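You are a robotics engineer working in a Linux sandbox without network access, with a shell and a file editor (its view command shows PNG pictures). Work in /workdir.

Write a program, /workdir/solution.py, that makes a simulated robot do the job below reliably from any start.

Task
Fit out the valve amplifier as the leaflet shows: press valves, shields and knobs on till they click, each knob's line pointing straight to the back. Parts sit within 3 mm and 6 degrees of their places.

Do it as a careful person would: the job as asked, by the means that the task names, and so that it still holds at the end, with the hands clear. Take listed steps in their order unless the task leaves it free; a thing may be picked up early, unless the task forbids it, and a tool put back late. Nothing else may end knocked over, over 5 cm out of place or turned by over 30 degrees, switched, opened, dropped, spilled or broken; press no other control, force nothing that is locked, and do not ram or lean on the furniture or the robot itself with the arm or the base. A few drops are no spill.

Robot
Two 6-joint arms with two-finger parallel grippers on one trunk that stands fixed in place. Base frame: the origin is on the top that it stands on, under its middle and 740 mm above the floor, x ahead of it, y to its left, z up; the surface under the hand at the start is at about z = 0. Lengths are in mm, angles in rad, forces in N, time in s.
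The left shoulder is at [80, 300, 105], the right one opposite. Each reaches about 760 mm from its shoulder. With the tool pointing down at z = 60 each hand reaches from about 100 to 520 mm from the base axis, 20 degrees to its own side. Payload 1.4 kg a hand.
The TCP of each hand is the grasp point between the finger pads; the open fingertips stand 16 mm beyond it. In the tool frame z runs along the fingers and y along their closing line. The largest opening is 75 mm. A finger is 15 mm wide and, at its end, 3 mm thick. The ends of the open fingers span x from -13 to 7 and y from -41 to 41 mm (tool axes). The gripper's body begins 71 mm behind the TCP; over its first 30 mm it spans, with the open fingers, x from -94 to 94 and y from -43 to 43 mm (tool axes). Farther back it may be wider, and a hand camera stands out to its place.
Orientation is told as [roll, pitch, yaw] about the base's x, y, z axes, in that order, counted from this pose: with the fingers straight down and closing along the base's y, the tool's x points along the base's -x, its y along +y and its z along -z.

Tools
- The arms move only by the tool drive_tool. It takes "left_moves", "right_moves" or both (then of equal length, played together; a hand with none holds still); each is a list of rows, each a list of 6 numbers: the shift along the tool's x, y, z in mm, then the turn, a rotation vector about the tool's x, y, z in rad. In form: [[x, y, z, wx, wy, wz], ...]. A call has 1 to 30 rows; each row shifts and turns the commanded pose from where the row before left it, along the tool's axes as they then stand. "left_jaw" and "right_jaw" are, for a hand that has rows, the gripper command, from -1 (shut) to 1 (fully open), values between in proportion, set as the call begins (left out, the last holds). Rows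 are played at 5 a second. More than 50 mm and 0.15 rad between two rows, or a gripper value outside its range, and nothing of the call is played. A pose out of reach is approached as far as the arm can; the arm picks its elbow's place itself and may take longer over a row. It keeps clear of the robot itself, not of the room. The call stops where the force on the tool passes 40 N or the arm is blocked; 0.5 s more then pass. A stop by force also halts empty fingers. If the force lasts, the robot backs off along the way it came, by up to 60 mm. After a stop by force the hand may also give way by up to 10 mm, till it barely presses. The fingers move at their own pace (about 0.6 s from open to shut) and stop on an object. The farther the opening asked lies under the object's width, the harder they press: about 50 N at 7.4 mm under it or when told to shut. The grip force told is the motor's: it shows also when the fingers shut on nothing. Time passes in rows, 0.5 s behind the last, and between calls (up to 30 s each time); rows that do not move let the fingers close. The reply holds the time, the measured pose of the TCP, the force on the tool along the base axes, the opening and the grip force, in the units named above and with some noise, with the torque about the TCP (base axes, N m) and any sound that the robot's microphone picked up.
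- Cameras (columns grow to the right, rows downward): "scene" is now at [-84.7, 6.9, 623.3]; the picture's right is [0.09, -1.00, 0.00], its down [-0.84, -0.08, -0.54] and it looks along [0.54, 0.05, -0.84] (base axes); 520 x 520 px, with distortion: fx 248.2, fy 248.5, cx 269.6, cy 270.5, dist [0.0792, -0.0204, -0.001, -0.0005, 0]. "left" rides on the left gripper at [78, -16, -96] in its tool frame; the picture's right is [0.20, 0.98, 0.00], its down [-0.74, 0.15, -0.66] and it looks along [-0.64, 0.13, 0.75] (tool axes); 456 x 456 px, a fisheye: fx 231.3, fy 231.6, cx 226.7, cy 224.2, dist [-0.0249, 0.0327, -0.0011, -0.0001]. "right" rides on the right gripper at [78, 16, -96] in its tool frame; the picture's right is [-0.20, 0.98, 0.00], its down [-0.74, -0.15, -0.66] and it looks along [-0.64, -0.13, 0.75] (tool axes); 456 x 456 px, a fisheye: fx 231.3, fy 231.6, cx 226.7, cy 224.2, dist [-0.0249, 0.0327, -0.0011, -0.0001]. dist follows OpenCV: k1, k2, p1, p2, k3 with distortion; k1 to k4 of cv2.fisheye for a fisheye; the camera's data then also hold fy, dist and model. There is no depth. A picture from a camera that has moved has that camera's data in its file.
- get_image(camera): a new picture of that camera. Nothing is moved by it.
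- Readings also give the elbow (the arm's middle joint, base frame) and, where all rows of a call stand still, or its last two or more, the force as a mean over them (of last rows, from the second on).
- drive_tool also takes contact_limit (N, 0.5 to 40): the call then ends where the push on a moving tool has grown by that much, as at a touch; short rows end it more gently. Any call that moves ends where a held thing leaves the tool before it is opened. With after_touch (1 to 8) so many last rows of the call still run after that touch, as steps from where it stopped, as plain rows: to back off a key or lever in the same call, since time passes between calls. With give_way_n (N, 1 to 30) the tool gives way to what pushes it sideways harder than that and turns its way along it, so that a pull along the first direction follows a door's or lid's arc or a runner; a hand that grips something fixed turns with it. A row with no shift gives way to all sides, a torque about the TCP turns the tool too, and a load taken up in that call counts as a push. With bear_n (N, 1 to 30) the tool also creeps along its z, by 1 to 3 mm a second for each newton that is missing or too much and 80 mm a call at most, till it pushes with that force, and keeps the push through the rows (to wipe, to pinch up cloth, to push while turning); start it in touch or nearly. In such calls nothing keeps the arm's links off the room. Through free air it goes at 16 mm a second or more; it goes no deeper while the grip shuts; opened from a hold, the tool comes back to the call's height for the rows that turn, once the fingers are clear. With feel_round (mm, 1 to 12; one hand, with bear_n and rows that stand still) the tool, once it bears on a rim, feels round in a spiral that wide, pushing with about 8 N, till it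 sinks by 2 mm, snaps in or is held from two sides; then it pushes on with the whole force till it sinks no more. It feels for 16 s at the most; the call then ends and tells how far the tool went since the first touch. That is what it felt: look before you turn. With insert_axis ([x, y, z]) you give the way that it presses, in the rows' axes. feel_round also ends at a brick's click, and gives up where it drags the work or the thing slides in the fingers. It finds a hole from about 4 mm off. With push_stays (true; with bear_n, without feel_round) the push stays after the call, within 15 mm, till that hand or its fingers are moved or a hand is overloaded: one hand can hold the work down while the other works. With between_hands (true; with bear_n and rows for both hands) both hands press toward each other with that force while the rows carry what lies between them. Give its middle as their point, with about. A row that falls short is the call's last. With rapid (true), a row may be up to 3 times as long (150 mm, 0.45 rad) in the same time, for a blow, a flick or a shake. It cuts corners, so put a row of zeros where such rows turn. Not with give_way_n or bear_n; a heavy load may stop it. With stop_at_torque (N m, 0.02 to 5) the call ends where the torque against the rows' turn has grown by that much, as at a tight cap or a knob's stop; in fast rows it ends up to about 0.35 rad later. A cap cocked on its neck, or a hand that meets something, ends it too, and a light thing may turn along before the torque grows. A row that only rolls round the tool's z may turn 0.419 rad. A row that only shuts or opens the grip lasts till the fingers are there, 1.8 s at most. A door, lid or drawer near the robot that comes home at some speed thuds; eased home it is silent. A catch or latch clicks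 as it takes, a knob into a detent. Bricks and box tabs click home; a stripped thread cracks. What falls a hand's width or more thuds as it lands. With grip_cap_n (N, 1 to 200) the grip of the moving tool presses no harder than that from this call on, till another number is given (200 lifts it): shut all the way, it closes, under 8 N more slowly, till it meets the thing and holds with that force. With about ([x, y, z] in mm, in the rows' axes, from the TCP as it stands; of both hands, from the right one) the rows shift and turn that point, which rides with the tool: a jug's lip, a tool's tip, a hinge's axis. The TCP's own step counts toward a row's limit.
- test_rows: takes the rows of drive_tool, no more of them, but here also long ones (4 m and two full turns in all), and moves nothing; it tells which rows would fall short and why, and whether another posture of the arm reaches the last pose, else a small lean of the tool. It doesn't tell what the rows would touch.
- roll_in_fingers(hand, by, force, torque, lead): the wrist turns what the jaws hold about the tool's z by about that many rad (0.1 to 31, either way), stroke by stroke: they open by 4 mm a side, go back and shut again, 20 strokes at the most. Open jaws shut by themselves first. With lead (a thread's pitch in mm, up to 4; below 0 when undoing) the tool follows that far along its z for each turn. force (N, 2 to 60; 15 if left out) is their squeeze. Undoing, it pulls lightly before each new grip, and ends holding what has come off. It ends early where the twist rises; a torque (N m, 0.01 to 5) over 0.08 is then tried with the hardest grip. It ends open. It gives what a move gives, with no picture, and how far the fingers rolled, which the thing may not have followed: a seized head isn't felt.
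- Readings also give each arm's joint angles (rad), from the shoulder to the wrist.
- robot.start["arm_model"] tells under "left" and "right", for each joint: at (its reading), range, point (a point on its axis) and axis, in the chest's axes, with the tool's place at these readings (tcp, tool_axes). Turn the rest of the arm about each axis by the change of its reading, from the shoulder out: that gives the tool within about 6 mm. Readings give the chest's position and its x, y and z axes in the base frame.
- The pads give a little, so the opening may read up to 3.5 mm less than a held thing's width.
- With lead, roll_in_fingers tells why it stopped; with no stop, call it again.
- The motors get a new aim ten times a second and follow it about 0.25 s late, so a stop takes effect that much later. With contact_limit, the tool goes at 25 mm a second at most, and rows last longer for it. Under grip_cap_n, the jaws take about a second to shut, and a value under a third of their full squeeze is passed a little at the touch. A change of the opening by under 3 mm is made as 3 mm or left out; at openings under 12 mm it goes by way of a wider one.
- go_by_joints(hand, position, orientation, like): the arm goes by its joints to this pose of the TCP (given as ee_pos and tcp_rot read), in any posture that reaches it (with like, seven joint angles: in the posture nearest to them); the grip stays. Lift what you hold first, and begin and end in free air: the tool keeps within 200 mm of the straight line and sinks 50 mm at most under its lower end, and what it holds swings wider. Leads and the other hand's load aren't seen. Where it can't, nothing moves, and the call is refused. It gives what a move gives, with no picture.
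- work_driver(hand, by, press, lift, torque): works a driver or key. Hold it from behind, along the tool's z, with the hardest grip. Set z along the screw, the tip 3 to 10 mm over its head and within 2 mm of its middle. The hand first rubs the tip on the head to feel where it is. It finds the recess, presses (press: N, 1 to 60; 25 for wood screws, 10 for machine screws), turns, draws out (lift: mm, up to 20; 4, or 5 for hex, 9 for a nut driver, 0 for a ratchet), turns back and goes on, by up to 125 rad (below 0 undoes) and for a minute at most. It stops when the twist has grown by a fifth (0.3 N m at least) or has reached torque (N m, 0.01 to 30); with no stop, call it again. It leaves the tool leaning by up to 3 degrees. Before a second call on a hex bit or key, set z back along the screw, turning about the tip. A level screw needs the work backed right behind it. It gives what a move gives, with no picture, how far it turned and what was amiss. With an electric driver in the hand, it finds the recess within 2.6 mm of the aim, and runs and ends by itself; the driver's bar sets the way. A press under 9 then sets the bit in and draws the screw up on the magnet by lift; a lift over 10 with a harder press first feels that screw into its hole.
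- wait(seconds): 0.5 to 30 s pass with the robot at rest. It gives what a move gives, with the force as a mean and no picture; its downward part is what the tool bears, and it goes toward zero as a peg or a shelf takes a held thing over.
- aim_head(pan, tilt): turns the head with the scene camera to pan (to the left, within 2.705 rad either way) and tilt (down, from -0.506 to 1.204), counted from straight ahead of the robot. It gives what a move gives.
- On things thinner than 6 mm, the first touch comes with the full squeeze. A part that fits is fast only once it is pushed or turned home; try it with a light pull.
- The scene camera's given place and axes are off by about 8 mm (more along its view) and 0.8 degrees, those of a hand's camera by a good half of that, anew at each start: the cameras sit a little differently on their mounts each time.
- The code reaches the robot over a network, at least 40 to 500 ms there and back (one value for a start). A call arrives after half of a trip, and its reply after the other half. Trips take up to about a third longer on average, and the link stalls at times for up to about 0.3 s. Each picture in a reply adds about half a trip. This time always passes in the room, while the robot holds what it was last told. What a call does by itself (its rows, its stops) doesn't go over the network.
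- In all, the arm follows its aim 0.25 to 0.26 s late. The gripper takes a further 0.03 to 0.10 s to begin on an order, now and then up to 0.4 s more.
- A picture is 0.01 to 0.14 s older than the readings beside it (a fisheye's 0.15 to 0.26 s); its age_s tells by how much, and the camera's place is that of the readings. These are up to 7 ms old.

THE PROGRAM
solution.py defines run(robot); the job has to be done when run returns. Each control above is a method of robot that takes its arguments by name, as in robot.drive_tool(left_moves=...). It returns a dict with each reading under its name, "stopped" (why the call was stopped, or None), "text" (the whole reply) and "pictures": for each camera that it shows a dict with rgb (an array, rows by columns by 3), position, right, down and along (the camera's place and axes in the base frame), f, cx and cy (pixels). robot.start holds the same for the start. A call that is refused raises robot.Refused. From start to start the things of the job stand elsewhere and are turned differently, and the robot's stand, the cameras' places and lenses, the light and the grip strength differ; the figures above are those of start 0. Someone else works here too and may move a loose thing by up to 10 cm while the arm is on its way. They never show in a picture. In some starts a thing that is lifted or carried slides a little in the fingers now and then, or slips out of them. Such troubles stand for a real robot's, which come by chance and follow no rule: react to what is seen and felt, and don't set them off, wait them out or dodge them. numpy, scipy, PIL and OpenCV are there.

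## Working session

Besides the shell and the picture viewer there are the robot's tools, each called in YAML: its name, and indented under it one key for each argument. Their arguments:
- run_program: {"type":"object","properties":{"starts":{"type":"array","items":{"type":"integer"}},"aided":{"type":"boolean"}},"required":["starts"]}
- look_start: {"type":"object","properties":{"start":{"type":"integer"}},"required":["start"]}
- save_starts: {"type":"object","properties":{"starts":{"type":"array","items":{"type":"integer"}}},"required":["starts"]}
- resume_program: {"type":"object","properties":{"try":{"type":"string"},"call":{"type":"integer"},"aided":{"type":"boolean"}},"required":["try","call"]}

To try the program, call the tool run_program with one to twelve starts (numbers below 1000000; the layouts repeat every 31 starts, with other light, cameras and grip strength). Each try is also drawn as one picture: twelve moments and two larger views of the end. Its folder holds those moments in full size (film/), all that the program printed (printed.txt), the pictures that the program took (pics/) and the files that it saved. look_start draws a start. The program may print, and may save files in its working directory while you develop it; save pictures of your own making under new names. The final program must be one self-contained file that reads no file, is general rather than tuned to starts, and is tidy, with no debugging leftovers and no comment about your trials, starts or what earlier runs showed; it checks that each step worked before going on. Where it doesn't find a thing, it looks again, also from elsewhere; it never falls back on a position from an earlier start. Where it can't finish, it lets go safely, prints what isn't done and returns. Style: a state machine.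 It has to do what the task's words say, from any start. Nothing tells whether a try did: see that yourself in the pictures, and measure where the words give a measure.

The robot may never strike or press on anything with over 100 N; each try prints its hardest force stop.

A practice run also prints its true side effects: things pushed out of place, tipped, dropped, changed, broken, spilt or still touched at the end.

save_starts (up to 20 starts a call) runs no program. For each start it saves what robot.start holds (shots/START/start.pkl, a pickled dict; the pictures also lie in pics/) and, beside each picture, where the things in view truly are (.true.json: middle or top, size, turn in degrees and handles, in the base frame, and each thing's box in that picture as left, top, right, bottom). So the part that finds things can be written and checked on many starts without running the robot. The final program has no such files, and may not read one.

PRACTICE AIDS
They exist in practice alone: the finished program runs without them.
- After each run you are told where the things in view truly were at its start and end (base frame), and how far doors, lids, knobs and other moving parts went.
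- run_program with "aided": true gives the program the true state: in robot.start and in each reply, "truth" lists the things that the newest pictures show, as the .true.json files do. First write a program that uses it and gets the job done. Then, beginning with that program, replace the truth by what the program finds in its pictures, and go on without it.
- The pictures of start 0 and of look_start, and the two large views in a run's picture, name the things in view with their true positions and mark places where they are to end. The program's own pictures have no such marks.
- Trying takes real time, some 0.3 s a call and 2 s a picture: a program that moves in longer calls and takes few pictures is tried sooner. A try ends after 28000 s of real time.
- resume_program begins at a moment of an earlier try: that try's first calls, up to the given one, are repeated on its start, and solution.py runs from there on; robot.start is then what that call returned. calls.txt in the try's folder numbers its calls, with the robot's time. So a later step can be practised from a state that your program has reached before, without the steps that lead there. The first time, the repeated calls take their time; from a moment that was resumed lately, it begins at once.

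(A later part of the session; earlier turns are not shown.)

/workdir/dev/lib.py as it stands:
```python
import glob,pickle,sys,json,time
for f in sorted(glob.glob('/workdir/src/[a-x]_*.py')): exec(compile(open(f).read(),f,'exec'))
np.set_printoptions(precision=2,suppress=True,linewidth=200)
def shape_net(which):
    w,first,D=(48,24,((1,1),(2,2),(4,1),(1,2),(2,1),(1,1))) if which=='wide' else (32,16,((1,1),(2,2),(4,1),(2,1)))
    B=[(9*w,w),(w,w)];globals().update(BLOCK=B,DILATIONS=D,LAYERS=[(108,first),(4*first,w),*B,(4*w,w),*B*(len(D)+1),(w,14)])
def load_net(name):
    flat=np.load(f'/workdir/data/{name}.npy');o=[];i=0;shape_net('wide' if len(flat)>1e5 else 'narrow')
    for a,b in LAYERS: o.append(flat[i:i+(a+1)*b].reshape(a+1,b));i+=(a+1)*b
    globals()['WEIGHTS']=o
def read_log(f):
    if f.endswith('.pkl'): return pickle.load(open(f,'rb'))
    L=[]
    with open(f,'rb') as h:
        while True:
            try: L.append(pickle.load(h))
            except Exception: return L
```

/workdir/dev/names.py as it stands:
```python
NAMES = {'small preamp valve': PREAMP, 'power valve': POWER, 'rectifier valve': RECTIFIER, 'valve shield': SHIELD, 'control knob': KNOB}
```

run_program:
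  starts: [217,218,219,220,221,222,223,224,225,226,227,228]
  aided: false

```text
start 217: the program ran to its end; ended at 1966 s after 1014 calls; force stops 0; side effects: none; picture: runs/035_start217/film.png
truly, at the start (base frame, mm): small preamp valve middle [259.0, 407.0, 39.0], turned -89.0 degrees; small preamp valve middle [260.0, 345.0, 39.0], turned -89.0 degrees; small preamp valve middle [262.0, 283.0, 39.0], turned -89.0 degrees; valve shield middle [358.0, -158.0, 23.0], turned 143.0 degrees; valve shield middle [325.0, -257.0, 23.0], turned -138.0 degrees; valve shield middle [325.0, -337.0, 23.0], turned -178.0 degrees; power valve middle [330.0, 346.0, 53.0], turned -89.0 degrees; power valve middle [331.0, 284.0, 53.0], turned -89.0 degrees; rectifier valve middle [329.0, 408.0, 55.0], turned -89.0 degrees; control knob middle [255.0, -176.0, 18.0], turned -90.0 degrees; control knob middle [255.0, -222.0, 18.0], turned -90.0 degrees; control knob middle [181.0, -280.0, 12.0], turned -76.0 degrees; control knob middle [255.0, -314.0, 18.0], turned -90.0 degrees; red patch plug middle [444.0, -365.0, 7.0], turned -90.0 degrees; valve board middle [288.0, 346.0, 11.0], turned -89.0 degrees; red patch plug middle [444.0, -405.0, 7.0], turned -90.0 degrees
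truly, at the end (base frame, mm): valve shield middle [285.0, -5.0, 87.0], turned 128.0 degrees; valve shield middle [285.0, 105.0, 87.0], turned -170.0 degrees; valve shield middle [285.0, 50.0, 87.0], turned 162.0 degrees; power valve middle [341.0, -5.0, 98.0], turned 128.0 degrees; power valve middle [341.0, 51.0, 98.0], turned -170.0 degrees; rectifier valve middle [341.0, 105.0, 100.0], turned 143.0 degrees; control knob middle [225.0, 155.0, 66.0], turned -91.0 degrees; control knob middle [225.0, 15.0, 66.0], turned -90.0 degrees; control knob middle [225.0, -55.0, 66.0], turned -90.0 degrees; control knob middle [225.0, 85.0, 66.0], turned -90.0 degrees; blue patch lead middle [329.0, -455.0, 3.0]; red patch lead middle [329.0, -385.0, 3.0]; valve board middle [288.0, 346.0, 11.0], turned -89.0 degrees; blue patch plug middle [444.0, -475.0, 7.0], turned -90.0 degrees; blue patch plug middle [444.0, -435.0, 7.0], turned -90.0 degrees; red patch plug middle [444.0, -405.0, 7.0], turned -90.0 degrees
All valves, shields and knobs are fitted.

start 218: the program ran to its end; ended at 2491 s after 1264 calls; force stops 1, the hardest at 40 N; side effects: none; picture: runs/035_start218/film.png
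truly, at the start (base frame, mm): small preamp valve middle [176.0, 492.0, 10.0], turned -69.0 degrees; small preamp valve middle [194.0, 372.0, 16.0], turned 179.0 degrees; small preamp valve middle [257.0, 283.0, 39.0], turned -90.0 degrees; valve shield middle [308.0, -168.0, 23.0], turned 128.0 degrees; valve shield middle [327.0, -245.0, 40.0], turned -90.0 degrees; valve shield middle [424.0, -330.0, 14.0], turned 140.0 degrees; power valve middle [327.0, 345.0, 53.0], turned -90.0 degrees; power valve middle [327.0, 283.0, 53.0], turned -90.0 degrees; rectifier valve middle [327.0, 407.0, 55.0], turned -90.0 degrees; control knob middle [249.0, -208.0, 18.0], turned 77.0 degrees; control knob middle [168.0, -281.0, 9.0], turned 158.0 degrees; control knob middle [244.0, -272.0, 18.0], turned -94.0 degrees; control knob middle [255.0, -314.0, 18.0], turned -90.0 degrees; red patch plug middle [444.0, -365.0, 7.0], turned -90.0 degrees; valve board middle [285.0, 345.0, 11.0], turned -90.0 degrees; red patch plug middle [444.0, -405.0, 7.0], turned -90.0 degrees
truly, at the end (base frame, mm): valve shield middle [285.0, -5.0, 87.0], turned -54.0 degrees; valve shield middle [285.0, 105.0, 87.0], turned -64.0 degrees; valve shield middle [285.0, 50.0, 87.0], turned -50.0 degrees; power valve middle [341.0, -5.0, 98.0], turned -169.0 degrees; power valve middle [341.0, 50.0, 98.0], turned 167.0 degrees; rectifier valve middle [341.0, 105.0, 100.0], turned 127.0 degrees; control knob middle [225.0, -55.0, 66.0], turned -90.0 degrees; control knob middle [225.0, 85.0, 66.0], turned -89.0 degrees; control knob middle [225.0, 155.0, 66.0], turned -91.0 degrees; control knob middle [225.0, 15.0, 66.0], turned -91.0 degrees; blue patch lead middle [329.0, -455.0, 3.0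]; red patch lead middle [331.0, -384.0, 3.0]; valve board middle [285.0, 345.0, 11.0], turned -90.0 degrees; blue patch plug middle [444.0, -475.0, 7.0], turned -90.0 degrees; blue patch plug middle [444.0, -435.0, 7.0], turned -90.0 degrees; red patch plug middle [444.0, -405.0, 7.0], turned -90.0 degrees
Setback in put_down: the shield has turned in the fingers
A shield is not where it was.
All valves, shields and knobs are fitted.

start 219: the program ran to its end; ended at 2284 s after 1118 calls; force stops 0; side effects: none; picture: runs/035_start219/film.png
truly, at the start (base frame, mm): small preamp valve middle [173.0, 257.0, 19.0], turned 44.0 degrees; small preamp valve middle [211.0, 194.0, 39.0], turned -90.0 degrees; small preamp valve middle [211.0, 132.0, 39.0], turned -90.0 degrees; valve shield middle [294.0, -288.0, 14.0], turned 84.0 degrees; valve shield middle [317.0, -406.0, 23.0], turned 108.0 degrees; valve shield middle [286.0, -467.0, 23.0], turned -126.0 degrees; power valve middle [281.0, 193.0, 53.0], turned -90.0 degrees; power valve middle [281.0, 131.0, 53.0], turned -90.0 degrees; rectifier valve middle [281.0, 255.0, 55.0], turned -90.0 degrees; control knob middle [206.0, -463.0, 18.0], turned 5.0 degrees; control knob middle [264.0, -362.0, 18.0], turned -152.0 degrees; control knob middle [206.0, -417.0, 18.0], turned -93.0 degrees; control knob middle [119.0, -450.0, 9.0], turned -162.0 degrees; valve board middle [239.0, 193.0, 11.0], turned -90.0 degrees; knob board middle [237.0, -395.0, 5.0], turned -93.0 degrees; amplifier leaflet middle [545.0, -100.0, 133.0], turned -90.0 degrees
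truly, at the end (base frame, mm): valve shield middle [235.0, -100.0, 87.0], turned -91.0 degrees; valve shield middle [235.0, -45.0, 87.0], turned -115.0 degrees; valve shield middle [235.0, -155.0, 87.0], turned 87.0 degrees; power valve middle [291.0, -99.0, 98.0], turned -169.0 degrees; power valve middle [291.0, -155.0, 98.0], turned -61.0 degrees; rectifier valve middle [291.0, -45.0, 100.0], turned 119.0 degrees; control knob middle [175.0, -135.0, 66.0], turned -91.0 degrees; control knob middle [175.0, 5.0, 66.0], turned -90.0 degrees; control knob middle [175.0, -65.0, 66.0], turned -89.0 degrees; control knob middle [175.0, -205.0, 66.0], turned -91.0 degrees; red patch lead middle [279.0, -535.0, 3.0]; knob board middle [237.0, -395.0, 5.0], turned -93.0 degrees; blue patch lead middle [279.0, -605.0, 3.0]; red patch plug middle [394.0, -515.0, 7.0], turned -90.0 degrees; red patch plug middle [394.0, -555.0, 7.0], turned -90.0 degrees; blue patch plug middle [394.0, -585.0, 7.0], turned -90.0 degrees
Setback in feel: the right arm does not get that far
All valves, shields and knobs are fitted.

start 220: the program ran to its end; ended at 2233 s after 1082 calls; force stops 0; side effects: none; picture: runs/035_start220/film.png
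truly, at the start (base frame, mm): small preamp valve middle [142.0, 427.0, 10.0], turned 1.0 degrees; small preamp valve middle [257.0, 345.0, 39.0], turned -90.0 degrees; small preamp valve middle [257.0, 283.0, 39.0], turned -90.0 degrees; valve shield middle [354.0, -155.0, 23.0], turned -126.0 degrees; valve shield middle [358.0, -239.0, 23.0], turned 111.0 degrees; valve shield middle [369.0, -328.0, 22.0], turned -50.0 degrees; power valve middle [327.0, 345.0, 53.0], turned -90.0 degrees; power valve middle [327.0, 283.0, 53.0], turned -90.0 degrees; rectifier valve middle [327.0, 407.0, 55.0], turned -90.0 degrees; control knob middle [240.0, -218.0, 18.0], turned 153.0 degrees; control knob middle [308.0, -253.0, 18.0], turned 154.0 degrees; control knob middle [255.0, -268.0, 18.0], turned -90.0 degrees; control knob middle [255.0, -314.0, 18.0], turned -90.0 degrees; red patch plug middle [444.0, -365.0, 7.0], turned -90.0 degrees; valve board middle [285.0, 345.0, 11.0], turned -90.0 degrees; red patch plug middle [444.0, -405.0, 7.0], turned -90.0 degrees
truly, at the end (base frame, mm): valve shield middle [285.0, 105.0, 87.0], turned -166.0 degrees; valve shield middle [285.0, 50.0, 87.0], turned -81.0 degrees; valve shield middle [285.0, -5.0, 87.0], turned -161.0 degrees; power valve middle [341.0, -5.0, 98.0], turned 139.0 degrees; power valve middle [341.0, 50.0, 98.0], turned 171.0 degrees; rectifier valve middle [341.0, 105.0, 100.0], turned 122.0 degrees; control knob middle [225.0, 15.0, 66.0], turned -92.0 degrees; control knob middle [225.0, 85.0, 66.0], turned -90.0 degrees; control knob middle [225.0, 155.0, 66.0], turned -91.0 degrees; control knob middle [225.0, -55.0, 66.0], turned -89.0 degrees; blue patch lead middle [329.0, -455.0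, 3.0]; valve board middle [285.0, 345.0, 11.0], turned -90.0 degrees; red patch lead middle [329.0, -385.0, 3.0]; blue patch plug middle [444.0, -475.0, 7.0], turned -90.0 degrees; blue patch plug middle [444.0, -435.0, 7.0], turned -90.0 degrees; red patch plug middle [444.0, -405.0, 7.0], turned -90.0 degrees
A knob's line does not point to the back.
All valves, shields and knobs are fitted.

start 221: the program ran to its end; ended at 2099 s after 1088 calls; force stops 1, the hardest at 40 N; side effects: none; picture: runs/035_start221/film.png
truly, at the start (base frame, mm): small preamp valve middle [250.0, 304.0, 39.0], turned -91.0 degrees; small preamp valve middle [248.0, 242.0, 39.0], turned -91.0 degrees; small preamp valve middle [210.0, 329.0, 19.0], turned 40.0 degrees; valve shield middle [312.0, -273.0, 23.0], turned -171.0 degrees; valve shield middle [440.0, -351.0, 14.0], turned -170.0 degrees; valve shield middle [327.0, -407.0, 40.0], turned -90.0 degrees; power valve middle [318.0, 241.0, 53.0], turned -91.0 degrees; power valve middle [316.0, 179.0, 53.0], turned -91.0 degrees; rectifier valve middle [319.0, 303.0, 55.0], turned -91.0 degrees; control knob middle [255.0, -276.0, 18.0], turned -90.0 degrees; control knob middle [255.0, -322.0, 18.0], turned -90.0 degrees; control knob middle [309.0, -321.0, 18.0], turned -101.0 degrees; control knob middle [197.0, -399.0, 15.0], turned 61.0 degrees; knob board middle [285.0, -345.0, 5.0], turned -90.0 degrees; valve board middle [276.0, 242.0, 11.0], turned -91.0 degrees; red patch plug middle [444.0, -465.0, 7.0], turned -90.0 degrees
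truly, at the end (base frame, mm): valve shield middle [285.0, -105.0, 87.0], turned -75.0 degrees; valve shield middle [285.0, 5.0, 87.0], turned 105.0 degrees; valve shield middle [285.0, -50.0, 87.0], turned -76.0 degrees; power valve middle [341.0, -105.0, 98.0], turned 156.0 degrees; power valve middle [341.0, -50.0, 98.0], turned -157.0 degrees; rectifier valve middle [341.0, 5.0, 100.0], turned 141.0 degrees; control knob middle [225.0, -85.0, 66.0], turned -89.0 degrees; control knob middle [225.0, -15.0, 66.0], turned -90.0 degrees; control knob middle [225.0, 55.0, 66.0], turned -90.0 degrees; control knob middle [225.0, -155.0, 66.0], turned -89.0 degrees; red patch lead middle [329.0, -485.0, 3.0]; blue patch lead middle [329.0, -555.0, 3.0]; knob board middle [285.0, -345.0, 5.0], turned -90.0 degrees; red patch plug middle [444.0, -505.0, 7.0], turned -90.0 degrees; blue patch plug middle [444.0, -535.0, 7.0], turned -90.0 degrees; red patch plug middle [444.0, -465.0, 7.0], turned -90.0 degrees
All valves, shields and knobs are fitted.

start 222: the program ran to its end; ended at 2133 s after 1088 calls; force stops 1, the hardest at 40 N; side effects: none; picture: runs/035_start222/film.png
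truly, at the start (base frame, mm): small preamp valve middle [257.0, 307.0, 39.0], turned -90.0 degrees; small preamp valve middle [257.0, 245.0, 39.0], turned -90.0 degrees; small preamp valve middle [147.0, 256.0, 10.0], turned 0.0 degrees; valve shield middle [373.0, -300.0, 22.0], turned -3.0 degrees; valve shield middle [320.0, -329.0, 23.0], turned -40.0 degrees; valve shield middle [359.0, -407.0, 23.0], turned -37.0 degrees; power valve middle [327.0, 245.0, 53.0], turned -90.0 degrees; power valve middle [327.0, 183.0, 53.0], turned -90.0 degrees; rectifier valve middle [327.0, 307.0, 55.0], turned -90.0 degrees; control knob middle [278.0, -278.0, 18.0], turned -77.0 degrees; control knob middle [255.0, -368.0, 18.0], turned -90.0 degrees; control knob middle [255.0, -414.0, 18.0], turned -90.0 degrees; valve board middle [285.0, 245.0, 11.0], turned -90.0 degrees; knob board middle [285.0, -345.0, 5.0], turned -90.0 degrees; red patch plug middle [444.0, -465.0, 7.0], turned -90.0 degrees; red patch lead middle [329.0, -485.0, 3.0]
truly, at the end (base frame, mm): valve shield middle [285.0, -105.0, 87.0], turned -128.0 degrees; valve shield middle [285.0, 5.0, 87.0], turned -149.0 degrees; valve shield middle [285.0, -50.0, 87.0], turned -153.0 degrees; power valve middle [341.0, -49.0, 98.0], turned -169.0 degrees; power valve middle [341.0, -105.0, 98.0], turned -40.0 degrees; rectifier valve middle [341.0, 5.0, 100.0], turned 128.0 degrees; control knob middle [225.0, -15.0, 66.0], turned -90.0 degrees; control knob middle [225.0, -85.0, 66.0], turned -91.0 degrees; control knob middle [225.0, -155.0, 66.0], turned -90.0 degrees; control knob middle [225.0, 55.0, 66.0], turned -90.0 degrees; red patch lead middle [329.0, -485.0, 3.0]; blue patch lead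 middle [329.0, -555.0, 3.0]; knob board middle [285.0, -345.0, 5.0], turned -90.0 degrees; red patch plug middle [444.0, -505.0, 7.0], turned -90.0 degrees; red patch plug middle [444.0, -465.0, 7.0], turned -90.0 degrees; blue patch plug middle [444.0, -535.0, 7.0], turned -90.0 degrees
All valves, shields and knobs are fitted.

start 223: the program ran to its end; ended at 2234 s after 1109 calls; force stops 0; side effects: none; picture: runs/035_start223/film.png
truly, at the start (base frame, mm): small preamp valve middle [257.0, 307.0, 39.0], turned -90.0 degrees; small preamp valve middle [257.0, 245.0, 39.0], turned -90.0 degrees; small preamp valve middle [215.0, 293.0, 19.0], turned 25.0 degrees; valve shield middle [354.0, -303.0, 23.0], turned 42.0 degrees; valve shield middle [122.0, -520.0, 14.0], turned -134.0 degrees; valve shield middle [339.0, -411.0, 23.0], turned 62.0 degrees; power valve middle [327.0, 245.0, 53.0], turned -90.0 degrees; power valve middle [327.0, 183.0, 53.0], turned -90.0 degrees; rectifier valve middle [327.0, 307.0, 55.0], turned -90.0 degrees; control knob middle [252.0, -277.0, 18.0], turned -90.0 degrees; control knob middle [288.0, -324.0, 18.0], turned 152.0 degrees; control knob middle [212.0, -394.0, 18.0], turned -95.0 degrees; control knob middle [252.0, -415.0, 18.0], turned -90.0 degrees; valve board middle [285.0, 245.0, 11.0], turned -90.0 degrees; knob board middle [282.0, -346.0, 5.0], turned -90.0 degrees; red patch plug middle [444.0, -465.0, 7.0], turned -90.0 degrees
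truly, at the end (base frame, mm): valve shield middle [285.0, -50.0, 87.0], turned 175.0 degrees; valve shield middle [285.0, 5.0, 87.0], turned -79.0 degrees; valve shield middle [285.0, -105.0, 87.0], turned -123.0 degrees; power valve middle [341.0, -50.0, 98.0], turned 173.0 degrees; power valve middle [341.0, -105.0, 98.0], turned -170.0 degrees; rectifier valve middle [341.0, 5.0, 100.0], turned 134.0 degrees; control knob middle [225.0, -155.0, 66.0], turned -90.0 degrees; control knob middle [225.0, -85.0, 66.0], turned -90.0 degrees; control knob middle [225.0, -15.0, 66.0], turned -90.0 degrees; control knob middle [225.0, 55.0, 66.0], turned -90.0 degrees; red patch lead middle [329.0, -485.0, 3.0]; blue patch lead middle [329.0, -555.0, 3.0]; knob board middle [282.0, -346.0, 5.0], turned -90.0 degrees; red patch plug middle [444.0, -505.0, 7.0], turned -90.0 degrees; blue patch plug middle [444.0, -535.0, 7.0], turned -90.0 degrees; red patch plug middle [444.0, -465.0, 7.0], turned -90.0 degrees
All valves, shields and knobs are fitted.

start 224: the program ran to its end; ended at 1982 s after 1078 calls; force stops 0; side effects: none; picture: runs/035_start224/film.png
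truly, at the start (base frame, mm): small preamp valve middle [257.0, 245.0, 39.0], turned -90.0 degrees; small preamp valve middle [257.0, 183.0, 39.0], turned -90.0 degrees; valve shield middle [331.0, -314.0, 23.0], turned 40.0 degrees; valve shield middle [398.0, -257.0, 14.0], turned -6.0 degrees; valve shield middle [301.0, -426.0, 23.0], turned 20.0 degrees; power valve middle [327.0, 245.0, 53.0], turned -90.0 degrees; power valve middle [327.0, 183.0, 53.0], turned -90.0 degrees; rectifier valve middle [327.0, 307.0, 55.0], turned -90.0 degrees; control knob middle [255.0, -276.0, 18.0], turned -90.0 degrees; control knob middle [241.0, -412.0, 18.0], turned -13.0 degrees; control knob middle [305.0, -379.0, 18.0], turned -80.0 degrees; valve board middle [285.0, 245.0, 11.0], turned -90.0 degrees; knob board middle [285.0, -345.0, 5.0], turned -90.0 degrees; red patch plug middle [444.0, -465.0, 7.0], turned -90.0 degrees; red patch lead middle [329.0, -485.0, 3.0]; red patch plug middle [444.0, -505.0, 7.0], turned -90.0 degrees
truly, at the end (base frame, mm): valve shield middle [285.0, -105.0, 87.0], turned -126.0 degrees; valve shield middle [285.0, 5.0, 87.0], turned 128.0 degrees; valve shield middle [285.0, -50.0, 87.0], turned 179.0 degrees; power valve middle [341.0, -105.0, 98.0], turned -62.0 degrees; power valve middle [341.0, -50.0, 98.0], turned 170.0 degrees; rectifier valve middle [341.0, 5.0, 100.0], turned 132.0 degrees; control knob middle [225.0, 55.0, 66.0], turned -92.0 degrees; control knob middle [225.0, -155.0, 66.0], turned -90.0 degrees; control knob middle [225.0, -85.0, 66.0], turned -93.0 degrees; control knob middle [225.0, -15.0, 66.0], turned -90.0 degrees; red patch lead middle [330.0, -485.0, 3.0]; blue patch lead middle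 [329.0, -555.0, 3.0]; knob board middle [284.0, -342.0, 5.0], turned -89.0 degrees; red patch plug middle [444.0, -505.0, 7.0], turned -90.0 degrees; blue patch plug middle [444.0, -535.0, 7.0], turned -90.0 degrees; red patch plug middle [446.0, -465.0, 7.0], turned -90.0 degrees
All valves, shields and knobs are fitted.

start 225: the program ran to its end; ended at 2236 s after 1148 calls; force stops 0; side effects: none; picture: runs/035_start225/film.png
truly, at the start (base frame, mm): small preamp valve middle [157.0, 316.0, 10.0], turned 32.0 degrees; small preamp valve middle [257.0, 245.0, 39.0], turned -90.0 degrees; small preamp valve middle [190.0, 292.0, 15.0], turned 131.0 degrees; valve shield middle [317.0, -262.0, 23.0], turned 158.0 degrees; valve shield middle [277.0, -432.0, 23.0], turned 50.0 degrees; valve shield middle [377.0, -318.0, 21.0], turned -2.0 degrees; power valve middle [327.0, 245.0, 53.0], turned -90.0 degrees; power valve middle [327.0, 183.0, 53.0], turned -90.0 degrees; rectifier valve middle [327.0, 307.0, 55.0], turned -90.0 degrees; control knob middle [255.0, -276.0, 18.0], turned -90.0 degrees; control knob middle [308.0, -334.0, 18.0], turned 117.0 degrees; control knob middle [212.0, -382.0, 18.0], turned -109.0 degrees; valve board middle [285.0, 245.0, 11.0], turned -90.0 degrees; knob board middle [285.0, -345.0, 5.0], turned -90.0 degrees; red patch plug middle [444.0, -465.0, 7.0], turned -90.0 degrees; red patch lead middle [329.0, -485.0, 3.0]
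truly, at the end (base frame, mm): valve shield middle [285.0, 5.0, 87.0], turned -172.0 degrees; valve shield middle [285.0, -105.0, 87.0], turned 169.0 degrees; valve shield middle [285.0, -50.0, 87.0], turned 160.0 degrees; power valve middle [341.0, -49.0, 98.0], turned 179.0 degrees; power valve middle [341.0, -105.0, 98.0], turned -159.0 degrees; rectifier valve middle [341.0, 5.0, 100.0], turned 153.0 degrees; control knob middle [225.0, 55.0, 66.0], turned -92.0 degrees; control knob middle [225.0, -155.0, 66.0], turned -89.0 degrees; control knob middle [225.0, -15.0, 66.0], turned -91.0 degrees; control knob middle [225.0, -85.0, 66.0], turned -93.0 degrees; red patch lead middle [329.0, -485.0, 3.0]; blue patch lead middle [329.0, -555.0, 3.0]; knob board middle [285.0, -345.0, 5.0], turned -90.0 degrees; red patch plug middle [444.0, -505.0, 7.0], turned -90.0 degrees; blue patch plug middle [444.0, -535.0, 7.0], turned -90.0 degrees; red patch plug middle [444.0, -465.0, 7.0], turned -90.0 degrees
All valves, shields and knobs are fitted.

start 226: the program ran to its end; ended at 2125 s after 1159 calls; force stops 0; side effects: none; picture: runs/035_start226/film.png
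truly, at the start (base frame, mm): small preamp valve middle [143.0, 251.0, 16.0], turned -140.0 degrees; small preamp valve middle [207.0, 195.0, 39.0], turned -90.0 degrees; small preamp valve middle [207.0, 133.0, 39.0], turned -90.0 degrees; valve shield middle [260.0, -319.0, 23.0], turned -30.0 degrees; valve shield middle [323.0, -402.0, 21.0], turned 1.0 degrees; valve shield middle [287.0, -471.0, 23.0], turned 32.0 degrees; power valve middle [277.0, 195.0, 53.0], turned -90.0 degrees; power valve middle [277.0, 133.0, 53.0], turned -90.0 degrees; rectifier valve middle [277.0, 257.0, 55.0], turned -90.0 degrees; control knob middle [199.0, -329.0, 18.0], turned -88.0 degrees; control knob middle [221.0, -460.0, 18.0], turned -62.0 degrees; control knob middle [90.0, -468.0, 9.0], turned -135.0 degrees; valve board middle [235.0, 195.0, 11.0], turned -90.0 degrees; knob board middle [232.0, -396.0, 5.0], turned -88.0 degrees; amplifier leaflet middle [545.0, -100.0, 133.0], turned -90.0 degrees; red patch plug middle [394.0, -515.0, 7.0], turned -90.0 degrees
truly, at the end (base frame, mm): valve shield middle [235.0, -155.0, 87.0], turned -165.0 degrees; valve shield middle [235.0, -100.0, 87.0], turned 69.0 degrees; valve shield middle [235.0, -45.0, 87.0], turned -83.0 degrees; power valve middle [291.0, -155.0, 98.0], turned -156.0 degrees; power valve middle [291.0, -100.0, 98.0], turned -163.0 degrees; rectifier valve middle [291.0, -44.0, 100.0], turned 105.0 degrees; control knob middle [175.0, -135.0, 66.0], turned -92.0 degrees; control knob middle [175.0, -65.0, 66.0], turned -89.0 degrees; control knob middle [175.0, -205.0, 66.0], turned -90.0 degrees; control knob middle [175.0, 5.0, 66.0], turned -90.0 degrees; red patch lead middle [279.0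, -535.0, 3.0]; knob board middle [232.0, -396.0, 5.0], turned -88.0 degrees; blue patch lead middle [279.0, -605.0, 3.0]; red patch plug middle [394.0, -515.0, 7.0], turned -90.0 degrees; red patch plug middle [394.0, -555.0, 7.0], turned -90.0 degrees; blue patch plug middle [394.0, -585.0, 7.0], turned -90.0 degrees
Setback in pick: the right arm does not get that far
All valves, shields and knobs are fitted.

start 227: the program ran to its end; ended at 2452 s after 1303 calls; force stops 0; side effects: none; picture: runs/035_start227/film.png
truly, at the start (base frame, mm): small preamp valve middle [257.0, 307.0, 39.0], turned -90.0 degrees; small preamp valve middle [257.0, 245.0, 39.0], turned -90.0 degrees; small preamp valve middle [131.0, 302.0, 10.0], turned -169.0 degrees; valve shield middle [335.0, -278.0, 23.0], turned -84.0 degrees; valve shield middle [327.0, -345.0, 40.0], turned -90.0 degrees; valve shield middle [374.0, -398.0, 21.0], turned -58.0 degrees; power valve middle [327.0, 245.0, 53.0], turned -90.0 degrees; power valve middle [199.0, 257.0, 22.0], turned -173.0 degrees; rectifier valve middle [327.0, 307.0, 55.0], turned -90.0 degrees; control knob middle [255.0, -276.0, 18.0], turned -90.0 degrees; control knob middle [280.0, -322.0, 18.0], turned -61.0 degrees; control knob middle [255.0, -368.0, 18.0], turned -90.0 degrees; valve board middle [285.0, 245.0, 11.0], turned -90.0 degrees; knob board middle [285.0, -345.0, 5.0], turned -90.0 degrees; red patch plug middle [444.0, -465.0, 7.0], turned -90.0 degrees; red patch lead middle [329.0, -485.0, 3.0]
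truly, at the end (base frame, mm): valve shield middle [285.0, -50.0, 87.0], turned -100.0 degrees; valve shield middle [285.0, 5.0, 87.0], turned -95.0 degrees; valve shield middle [285.0, -105.0, 87.0], turned -129.0 degrees; power valve middle [341.0, -105.0, 99.0], turned -161.0 degrees; power valve middle [340.0, -50.0, 98.0], turned 69.0 degrees; rectifier valve middle [341.0, 5.0, 100.0], turned 132.0 degrees; control knob middle [225.0, -15.0, 66.0], turned -92.0 degrees; control knob middle [225.0, 55.0, 66.0], turned -90.0 degrees; control knob middle [225.0, -85.0, 66.0], turned -89.0 degrees; control knob middle [225.0, -155.0, 66.0], turned -91.0 degrees; red patch lead middle [329.0, -485.0, 3.0]; blue patch lead middle [329.0, -555.0, 3.0]; knob board middle [285.0, -345.0, 5.0], turned -90.0 degrees; red patch plug middle [444.0, -505.0, 7.0], turned -90.0 degrees; blue patch plug middle [444.0, -535.0, 7.0], turned -90.0 degrees; red patch plug middle [444.0, -465.0, 7.0], turned -90.0 degrees
Setback in carry: there is no clear way for the left arm
Setback in carry: the left arm was stopped: stopped in row 14 (left hand): the held thing left the tool; the commanded pose is now the measured one
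All valves, shields and knobs are fitted.

start 228: the program ran to its end; ended at 1828 s after 1062 calls; force stops 0; side effects: none; picture: runs/035_start228/film.png
truly, at the start (base frame, mm): small preamp valve middle [176.0, 425.0, 10.0], turned -173.0 degrees; small preamp valve middle [260.0, 338.0, 39.0], turned -91.0 degrees; small preamp valve middle [259.0, 276.0, 39.0], turned -91.0 degrees; valve shield middle [326.0, -156.0, 23.0], turned 128.0 degrees; valve shield middle [349.0, -254.0, 23.0], turned -116.0 degrees; valve shield middle [373.0, -310.0, 21.0], turned -57.0 degrees; power valve middle [330.0, 337.0, 53.0], turned -91.0 degrees; power valve middle [329.0, 275.0, 53.0], turned -91.0 degrees; rectifier valve middle [332.0, 399.0, 55.0], turned -91.0 degrees; control knob middle [255.0, -176.0, 18.0], turned -90.0 degrees; control knob middle [274.0, -238.0, 18.0], turned 85.0 degrees; control knob middle [179.0, -311.0, 9.0], turned 123.0 degrees; control knob middle [255.0, -314.0, 18.0], turned -90.0 degrees; red patch plug middle [444.0, -365.0, 7.0], turned -90.0 degrees; valve board middle [288.0, 338.0, 11.0], turned -91.0 degrees; red patch plug middle [444.0, -405.0, 7.0], turned -90.0 degrees
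truly, at the end (base frame, mm): small preamp valve middle [285.0, 105.0, 84.0], turned -16.0 degrees; small preamp valve middle [285.0, -5.0, 84.0], turned -112.0 degrees; small preamp valve middle [285.0, 50.0, 84.0], turned 114.0 degrees; valve shield middle [285.0, 50.0, 87.0], turned -106.0 degrees; valve shield middle [285.0, -5.0, 87.0], turned 176.0 degrees; valve shield middle [285.0, 105.0, 87.0], turned -139.0 degrees; power valve middle [341.0, -4.0, 98.0], turned 166.0 degrees; power valve middle [341.0, 51.0, 98.0], turned 169.0 degrees; rectifier valve middle [341.0, 106.0, 100.0], turned 108.0 degrees; control knob middle [225.0, 155.0, 66.0], turned -91.0 degrees; control knob middle [225.0, -55.0, 66.0], turned -90.0 degrees; control knob middle [225.0, 85.0, 66.0], turned -90.0 degrees; control knob middle [225.0, 15.0, 66.0], turned -89.0 degrees; blue patch lead middle [329.0, -455.0, 3.0]; valve board middle [289.0, 337.0, 11.0], turned -91.0 degrees; red patch lead middle [329.0, -385.0, 3.0]
All valves, shields and knobs are fitted.
```

View /workdir/runs/035_start227/film.png

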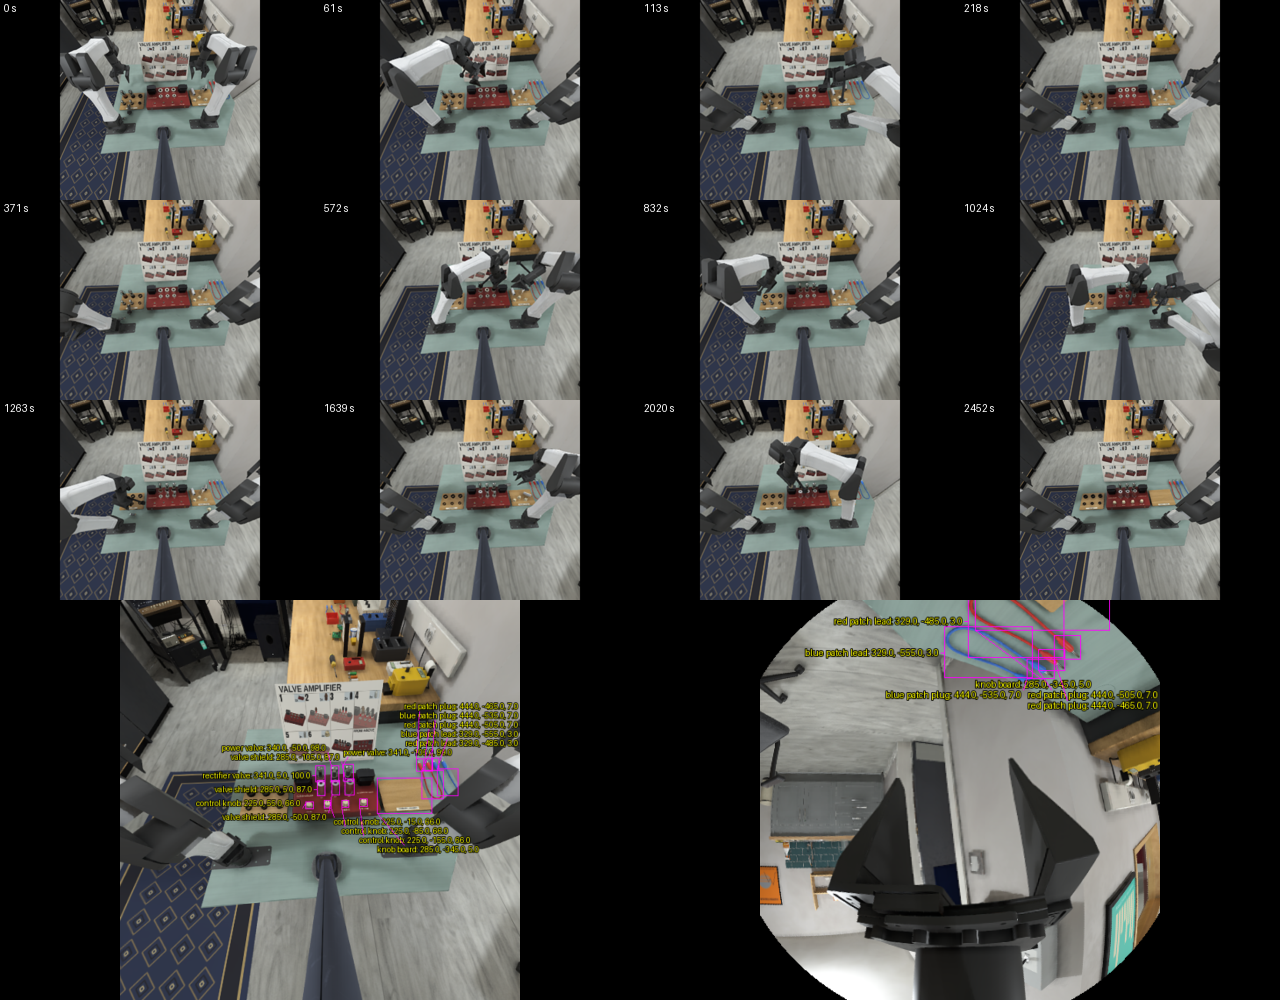

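```bash
cd /workdir && cp solution.py data/solution_035.py && ls runs/035_start227 && du -sh runs && df -h /workdir | tail -1 && grep -n "left the tool" runs/035_start227/calls.txt | cut -c1-300; head -5 runs/035_start227/calls.txt | cut -c1-200
```

```text
calls.txt
film
film.png
pics
printed.txt
solution.py
2.2G	runs
/dev/vda        252G  8.2G   74G  10% /
1 0.3 s test_rows
2 4.8 s drive_tool
3 5.2 s test_rows
4 9.7 s drive_tool
5 10.1 s test_rows
```

```bash
cd /workdir && cat dev/spy.py; cat dev/t_log.py; ls data | tr '\n' ' ' | cut -c1-2500
```

```text
import pickle, time, traceback
np.set_printoptions(precision=1, suppress=True, linewidth=200)
_print = print
def print(*a, end='\n'):
    with open('notes.txt', 'a') as f: f.write(' '.join(map(str, a)) + end)
class Enough(Exception): pass
MINUTES, CALLS = 55, 2800
class Spy(Job):
    def __init__(s, robot):
        super().__init__(robot); s.file = open('log.pkl', 'wb'); s.tag = ''; s.last = {}; s.now = 0; s.f = 0; s.calls = 0; s.t0 = time.time(); s.n = 0; s.truths = []
        s.rng = np.random.default_rng(int(abs(robot.start['pictures']['scene']['position'][0]) * 1000))
        get, drive, look, push = robot.get_image, robot.drive_tool, Arm.look, Arm.push
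        def get_image(camera):
            s.calls += 1; s.last = get(camera=camera)
            if 'heard' in s.last['text']: print(' EYE', [l for l in s.last['text'].split('\n') if 'heard' in l], end='')
            return s.last
        sink = Arm.sink
        def sink_(a, p, h):
            down = h < apply(a.T, p)[2]; before = apply(a.T, p); sink(a, p, h)
            if s.tag == 'feel' and down: x = apply(a.T, p) - s.plan.seat.ends[0]; print(f' f({x[0]:.1f},{x[1]:.1f},{x[2]:.1f})', end='')
        Arm.sink = sink_
        settle = Arm.settle
        def settle_(a, T, within):
            try: settle(a, T, within)
            except Setback: print(' MISS', within, (inv(T) @ a.T)[:3, 3], 'dz', (a.T - T)[2, 3].round(1), 'lead', (1e3 * (a.command - a.q)).round().tolist(), 'q', a.q.round(2).tolist(), 'low', (apply(a.T, hand_spheres(a.side, a.opening)[:, :3])[:, 2] - hand_spheres(a.side, a.opening)[:, 3]).min().round(1), end=''); raise
        Arm.settle = settle_
        def drive_tool(**k):
            s.calls += 1
            if s.calls > CALLS or time.time() - s.t0 > 60 * MINUTES: raise Enough
            r = drive(**k); s.now = r['time_s']; heard = [l[7:] for l in r['text'].split('\n') if l.startswith('heard') and l[7:] != 'snap']
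            if r['stopped'] or 'out of reach' in r['text']:
                a = s.arms['right_moves' in k]
                print(f'\n  !! {s.tag} t={s.now} #{s.n}', a.name, 'q', np.round(a.joints_in(r), 2).tolist(), 'F', r[a.name + '_ft_force'], 'f', round(s.f), '|', ' / '.join(l for l in r['text'].split('\n') if not l.startswith(('left_', 'right_', 'chest', 'head', 'time', 'stops so')) and 'joints allow' not in l)[:200].replace('the commanded pose is now the measured one', ''))
            elif heard: print(f' HEARD({heard[0]} {s.tag} #{s.n})', end='')
            return r
        def look_(a, pushing=False):
            v = look(a, pushing); s.log(v, pushing); return v
        def push_(a, T, p, f):
            s.f = f; push(a, T, p, f)
            if s.ear.clicked: print(f' SNAP {f:.0f}', end='')
        robot.get_image, robot.drive_tool, Arm.look, Arm.push = get_image, drive_tool, look_, push_
        for name in 'start calibrate survey search choose inspect make_plan pick lift carry line_up align feel press retry release leave put_down review recover'.split():
            def state(name=name, f=getattr(s, name)):
                s.tag = name; s.c0 = s.calls; r = f(); getattr(s, 'after_' + name, lambda: 0)(); return r
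            state.__name__ = name; setattr(s, name, state)
    def after_start(s):
        w = s.arms[0].root @ inv(s.arms[0].cal.base); s.amp = np.round((w[:3, 3] - [35, 0, 0]) / 50) * 50 + [35, 0, 0]
    def log(s, v, pushing):
        v.truth = [t for t in s.last.get('truth', []) if t['name'] in NAMES]; s.n += 1
        s.truths = v.truth + s.truths[:600]; o = s.other(v.arm)
        pic = dict(s.last['pictures'][v.arm.name]); rgb = pic.pop('rgb')
        jpg = cv2.imencode('.jpg', np.asarray(rgb), [cv2.IMWRITE_JPEG_QUALITY, 95, cv2.IMWRITE_JPEG_SAMPLING_FACTOR, cv2.IMWRITE_JPEG_SAMPLING_FACTOR_444])[1].tobytes()
        pickle.dump(dict(pic=pic, jpg=jpg, T=v.T, tool=v.tool, cam=v.arm.name, tag=s.tag, truth=s.last.get('truth', []), patches=v.patches, amp=s.amp, q=v.arm.q, pushing=pushing, time=s.now, opening=v.arm.opening, spread=getattr(v, 'spread', None),
            others=np.concatenate([np.column_stack([c.points, c.radii * f]) for c, f in zip(o.solids(margin=0), (.8, .8, .8, .8, 1))]).astype('f'), loose=[(KINDS.index(p.kind), p.T) for p in s.table.loose],
            held=(s.held.kind.name, s.held.T, s.plan.arm.name, s.plan.arm.T) if s.held else None), s.file); s.file.flush()
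    def error(s, p, n=40):
        L = [t for t in s.truths[:n] if NAMES[t['name']] is p.kind]
        if not L: return np.zeros(3), '?'
        D = [norm(t['centre'] - s.amp - p.centre) for t in L]; t = L[next(i for i, d in enumerate(D) if d < min(D) + 12)]; d = p.centre - t['centre'] + s.amp
        return d, f"[{d[0]:.1f} {d[1]:.1f} {d[2]:.1f}] t{p.tilt / DEG:.0f}/{t['tilt']}" + (f" y{wrap(np.arctan2(p.T[1, 0], p.T[0, 0]) - (t['yaw'] + 90) * DEG) / DEG:.0f}" if p.kind is KNOB else '')
    def after_survey(s):
        print(f'\nSURVEY t={s.now:.0f} found', len(s.table.loose), 'lacking', [s.table.lacking(k) for k in KINDS], [(p.kind.name, p.centre.round(), s.error(p, 600)[1]) for p in s.table.loose if norm(s.error(p, 600)[0]) > 4], end='')
    def after_search(s): print(f'\nSEARCH t={s.now:.0f} #{s.n} lacking', [s.table.lacking(k) for k in KINDS], end='')
    def after_inspect(s): print(f'\n#{s.n} t{s.now:.0f}', s.part.kind.name[:6], s.part.centre.round().astype(int).tolist(), s.error(s.part)[1], end='')
    def after_make_plan(s):
        p = s.plan; g = p.grasp; print(f' {p.arm.name[0]}{p.cost:.0f}@{np.arctan2(-g[2, 0], -g[2, 2]) / DEG:.0f}', 'seat' if p.seat else f'rest{p.goal.tilt / DEG:.0f}', end='')
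    def after_carry(s): print('' if s.watcher else ' NOWATCH' if s.plan.seat else ' toRest', end='')
    def measure_held(s, *a, **k):
        old = s.held; s.seen = s.measure(*a, **k); d = norm(old.ends - s.held.ends).max()
        if d > 4: print(f' (shift {d:.0f} {s.tag})', end='')
        return s.seen
    def measure(s, *a, **k): return super().measure_held(*a, **k)
    def after_align(s): print(' | al', s.error(s.seen)[1], end='')
    def after_feel(s): x = apply(s.plan.arm.T, s.held.ends[0]) - s.plan.seat.ends[0]; print(f' rub{s.calls - s.c0 - 2}:{x[2]:.1f}', end='')
    def after_retry(s): print(' RETRY', end='')
    def after_leave(s): print(' LEFT', end='')
    def after_put_down(s): s.plan.arm.look(); print(' PUT', s.error(s.table.loose[-1])[1], end='')
    def after_release(s): print(' =>', s.error(s.plan.seat, 14)[1], end='')
    def after_review(s): print(f'\nREVIEW t={s.now:.0f}', [s.error(p, 60)[1] for p in s.table.fitted if p.kind is KNOB or norm(s.error(p, 60)[0]) > 1.8])
def run(robot):
    s = Spy(robot)
    try: s.run()
    except Enough: print('\nENOUGH fitted', len(s.table.fitted))
    except Exception: print(traceback.format_exc()); _print('CRASH')
    print(f'calls {s.calls} pictures {s.n} minutes {(time.time() - s.t0) / 60:.0f} cpu {time.process_time():.0f}')
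import os;os.environ['OPENBLAS_NUM_THREADS']='1'
exec(open('dev/lib.py').read()); exec(open('dev/truth.py').read());exec(open('dev/names.py').read())
class R:
    def __init__(s,st): s.start=st
st=pickle.load(open(f'shots/0/start.pkl','rb'))
def from_log(L,n,seed=0):
    """a job with the loose parts as known at picture n"""
    e=L[n];amp=e['amp'];j=Job(R(st));j.table=Table(pose(p=amp));j.arms=[Arm(j.robot,j.ear,h,pose(p=amp)) for h in SIDE];j.rng=np.random.default_rng(seed)
    for a in j.arms: a.q=a.rest
    j.table.boards={s:pose(p=[0,295*s,0]) for s in(-1,1)};j.searches=9;j.reviewed=True
    j.table.loose=[Part(KINDS[k],T) for k,T in e['loose']]
    T=[t for e in L[max(n-40,0):n] for t in e['truth'] if t['name'] in NAMES]
    j.table.fitted=[s for s in SEATS if any(NAMES[t['name']] is s.kind and norm(t['centre']-amp-s.centre)<4 for t in T)]
    for a in j.arms:
        E=[e for e in L[:n] if e['cam']==a.name and e['patches']>=8 and not e['pushing']]
        for e in E[:14]+E[14:][-14:]: a.cal.learn(e['q'],np.zeros(6),e['T'],np.linalg.inv(a.cal.NOISE*9))
    return j
phi=lambda g:int(round(np.arctan2(-g[2,0],-g[2,2])/DEG))
018_start10.pkl 018_start13.pkl 019_start0.pkl 019_start1.pkl 019_start12.pkl 019_start17.pkl 019_start19.pkl 019_start2.pkl 019_start23.pkl 019_start26.pkl 019_start28.pkl 019_start4.pkl 019_start8.pkl 019_start9.pkl 020_start41.pkl 020_start44.pkl 021_start41.log 022_start100.log 022_start101.log 022_start102.log 022_start103.log 022_start104.log 022_start105.log 022_start106.log 022_start107.log 022_start108.log 022_start109.log 022_start110.log 022_start111.log 023_start12.log 023_start13.log 024_start32.log 024_start34.log 024_start35.log 024_start36.log 024_start38.log 024_start39.log 024_start42.log 024_start45.log 024_start46.log 024_start47.log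 024_start48.log 024_start53.log 025_start62.log 025_start64.log 025_start65.log 025_start66.log 025_start68.log 025_start69.log 025_start72.log 025_start77.log 025_start78.log 025_start85.log 025_start88.log 025_start91.log 026_start125.log 026_start126.log 026_start127.log 026_start129.log 026_start132.log 026_start133.log 026_start134.log 026_start141.log 026_start147.log 026_start148.log 026_start150.log 026_start153.log 032_start155.log 032_start156.log 032_start157.log 032_start158.log 032_start162.log 032_start164.log 032_start165.log 032_start172.log 032_start178.log 032_start179.log 032_start181.log 032_start184.log 033_start186.log 033_start188.log 033_start190.log 033_start191.log 033_start192.log 033_start194.log 033_start196.log 033_start197.log 033_start203.log 033_start209.log 033_start212.log 033_start215.log found_start0.pkl found_start1.pkl found_start10.pkl found_start12.pkl found_start13.pkl found_start17.pkl found_start19.pkl found_start23.pkl found_start26.pkl found_start28.pkl found_start4.pkl found_start8.pkl layouts.tab lying0.tab net0.log net0.npy net00.npy net1.log net1.npy net1a.npy net2.log net2.npy net3.log net3.npy solution_035.py t0.0015.npy t0.004.npy tmp.npy 
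```

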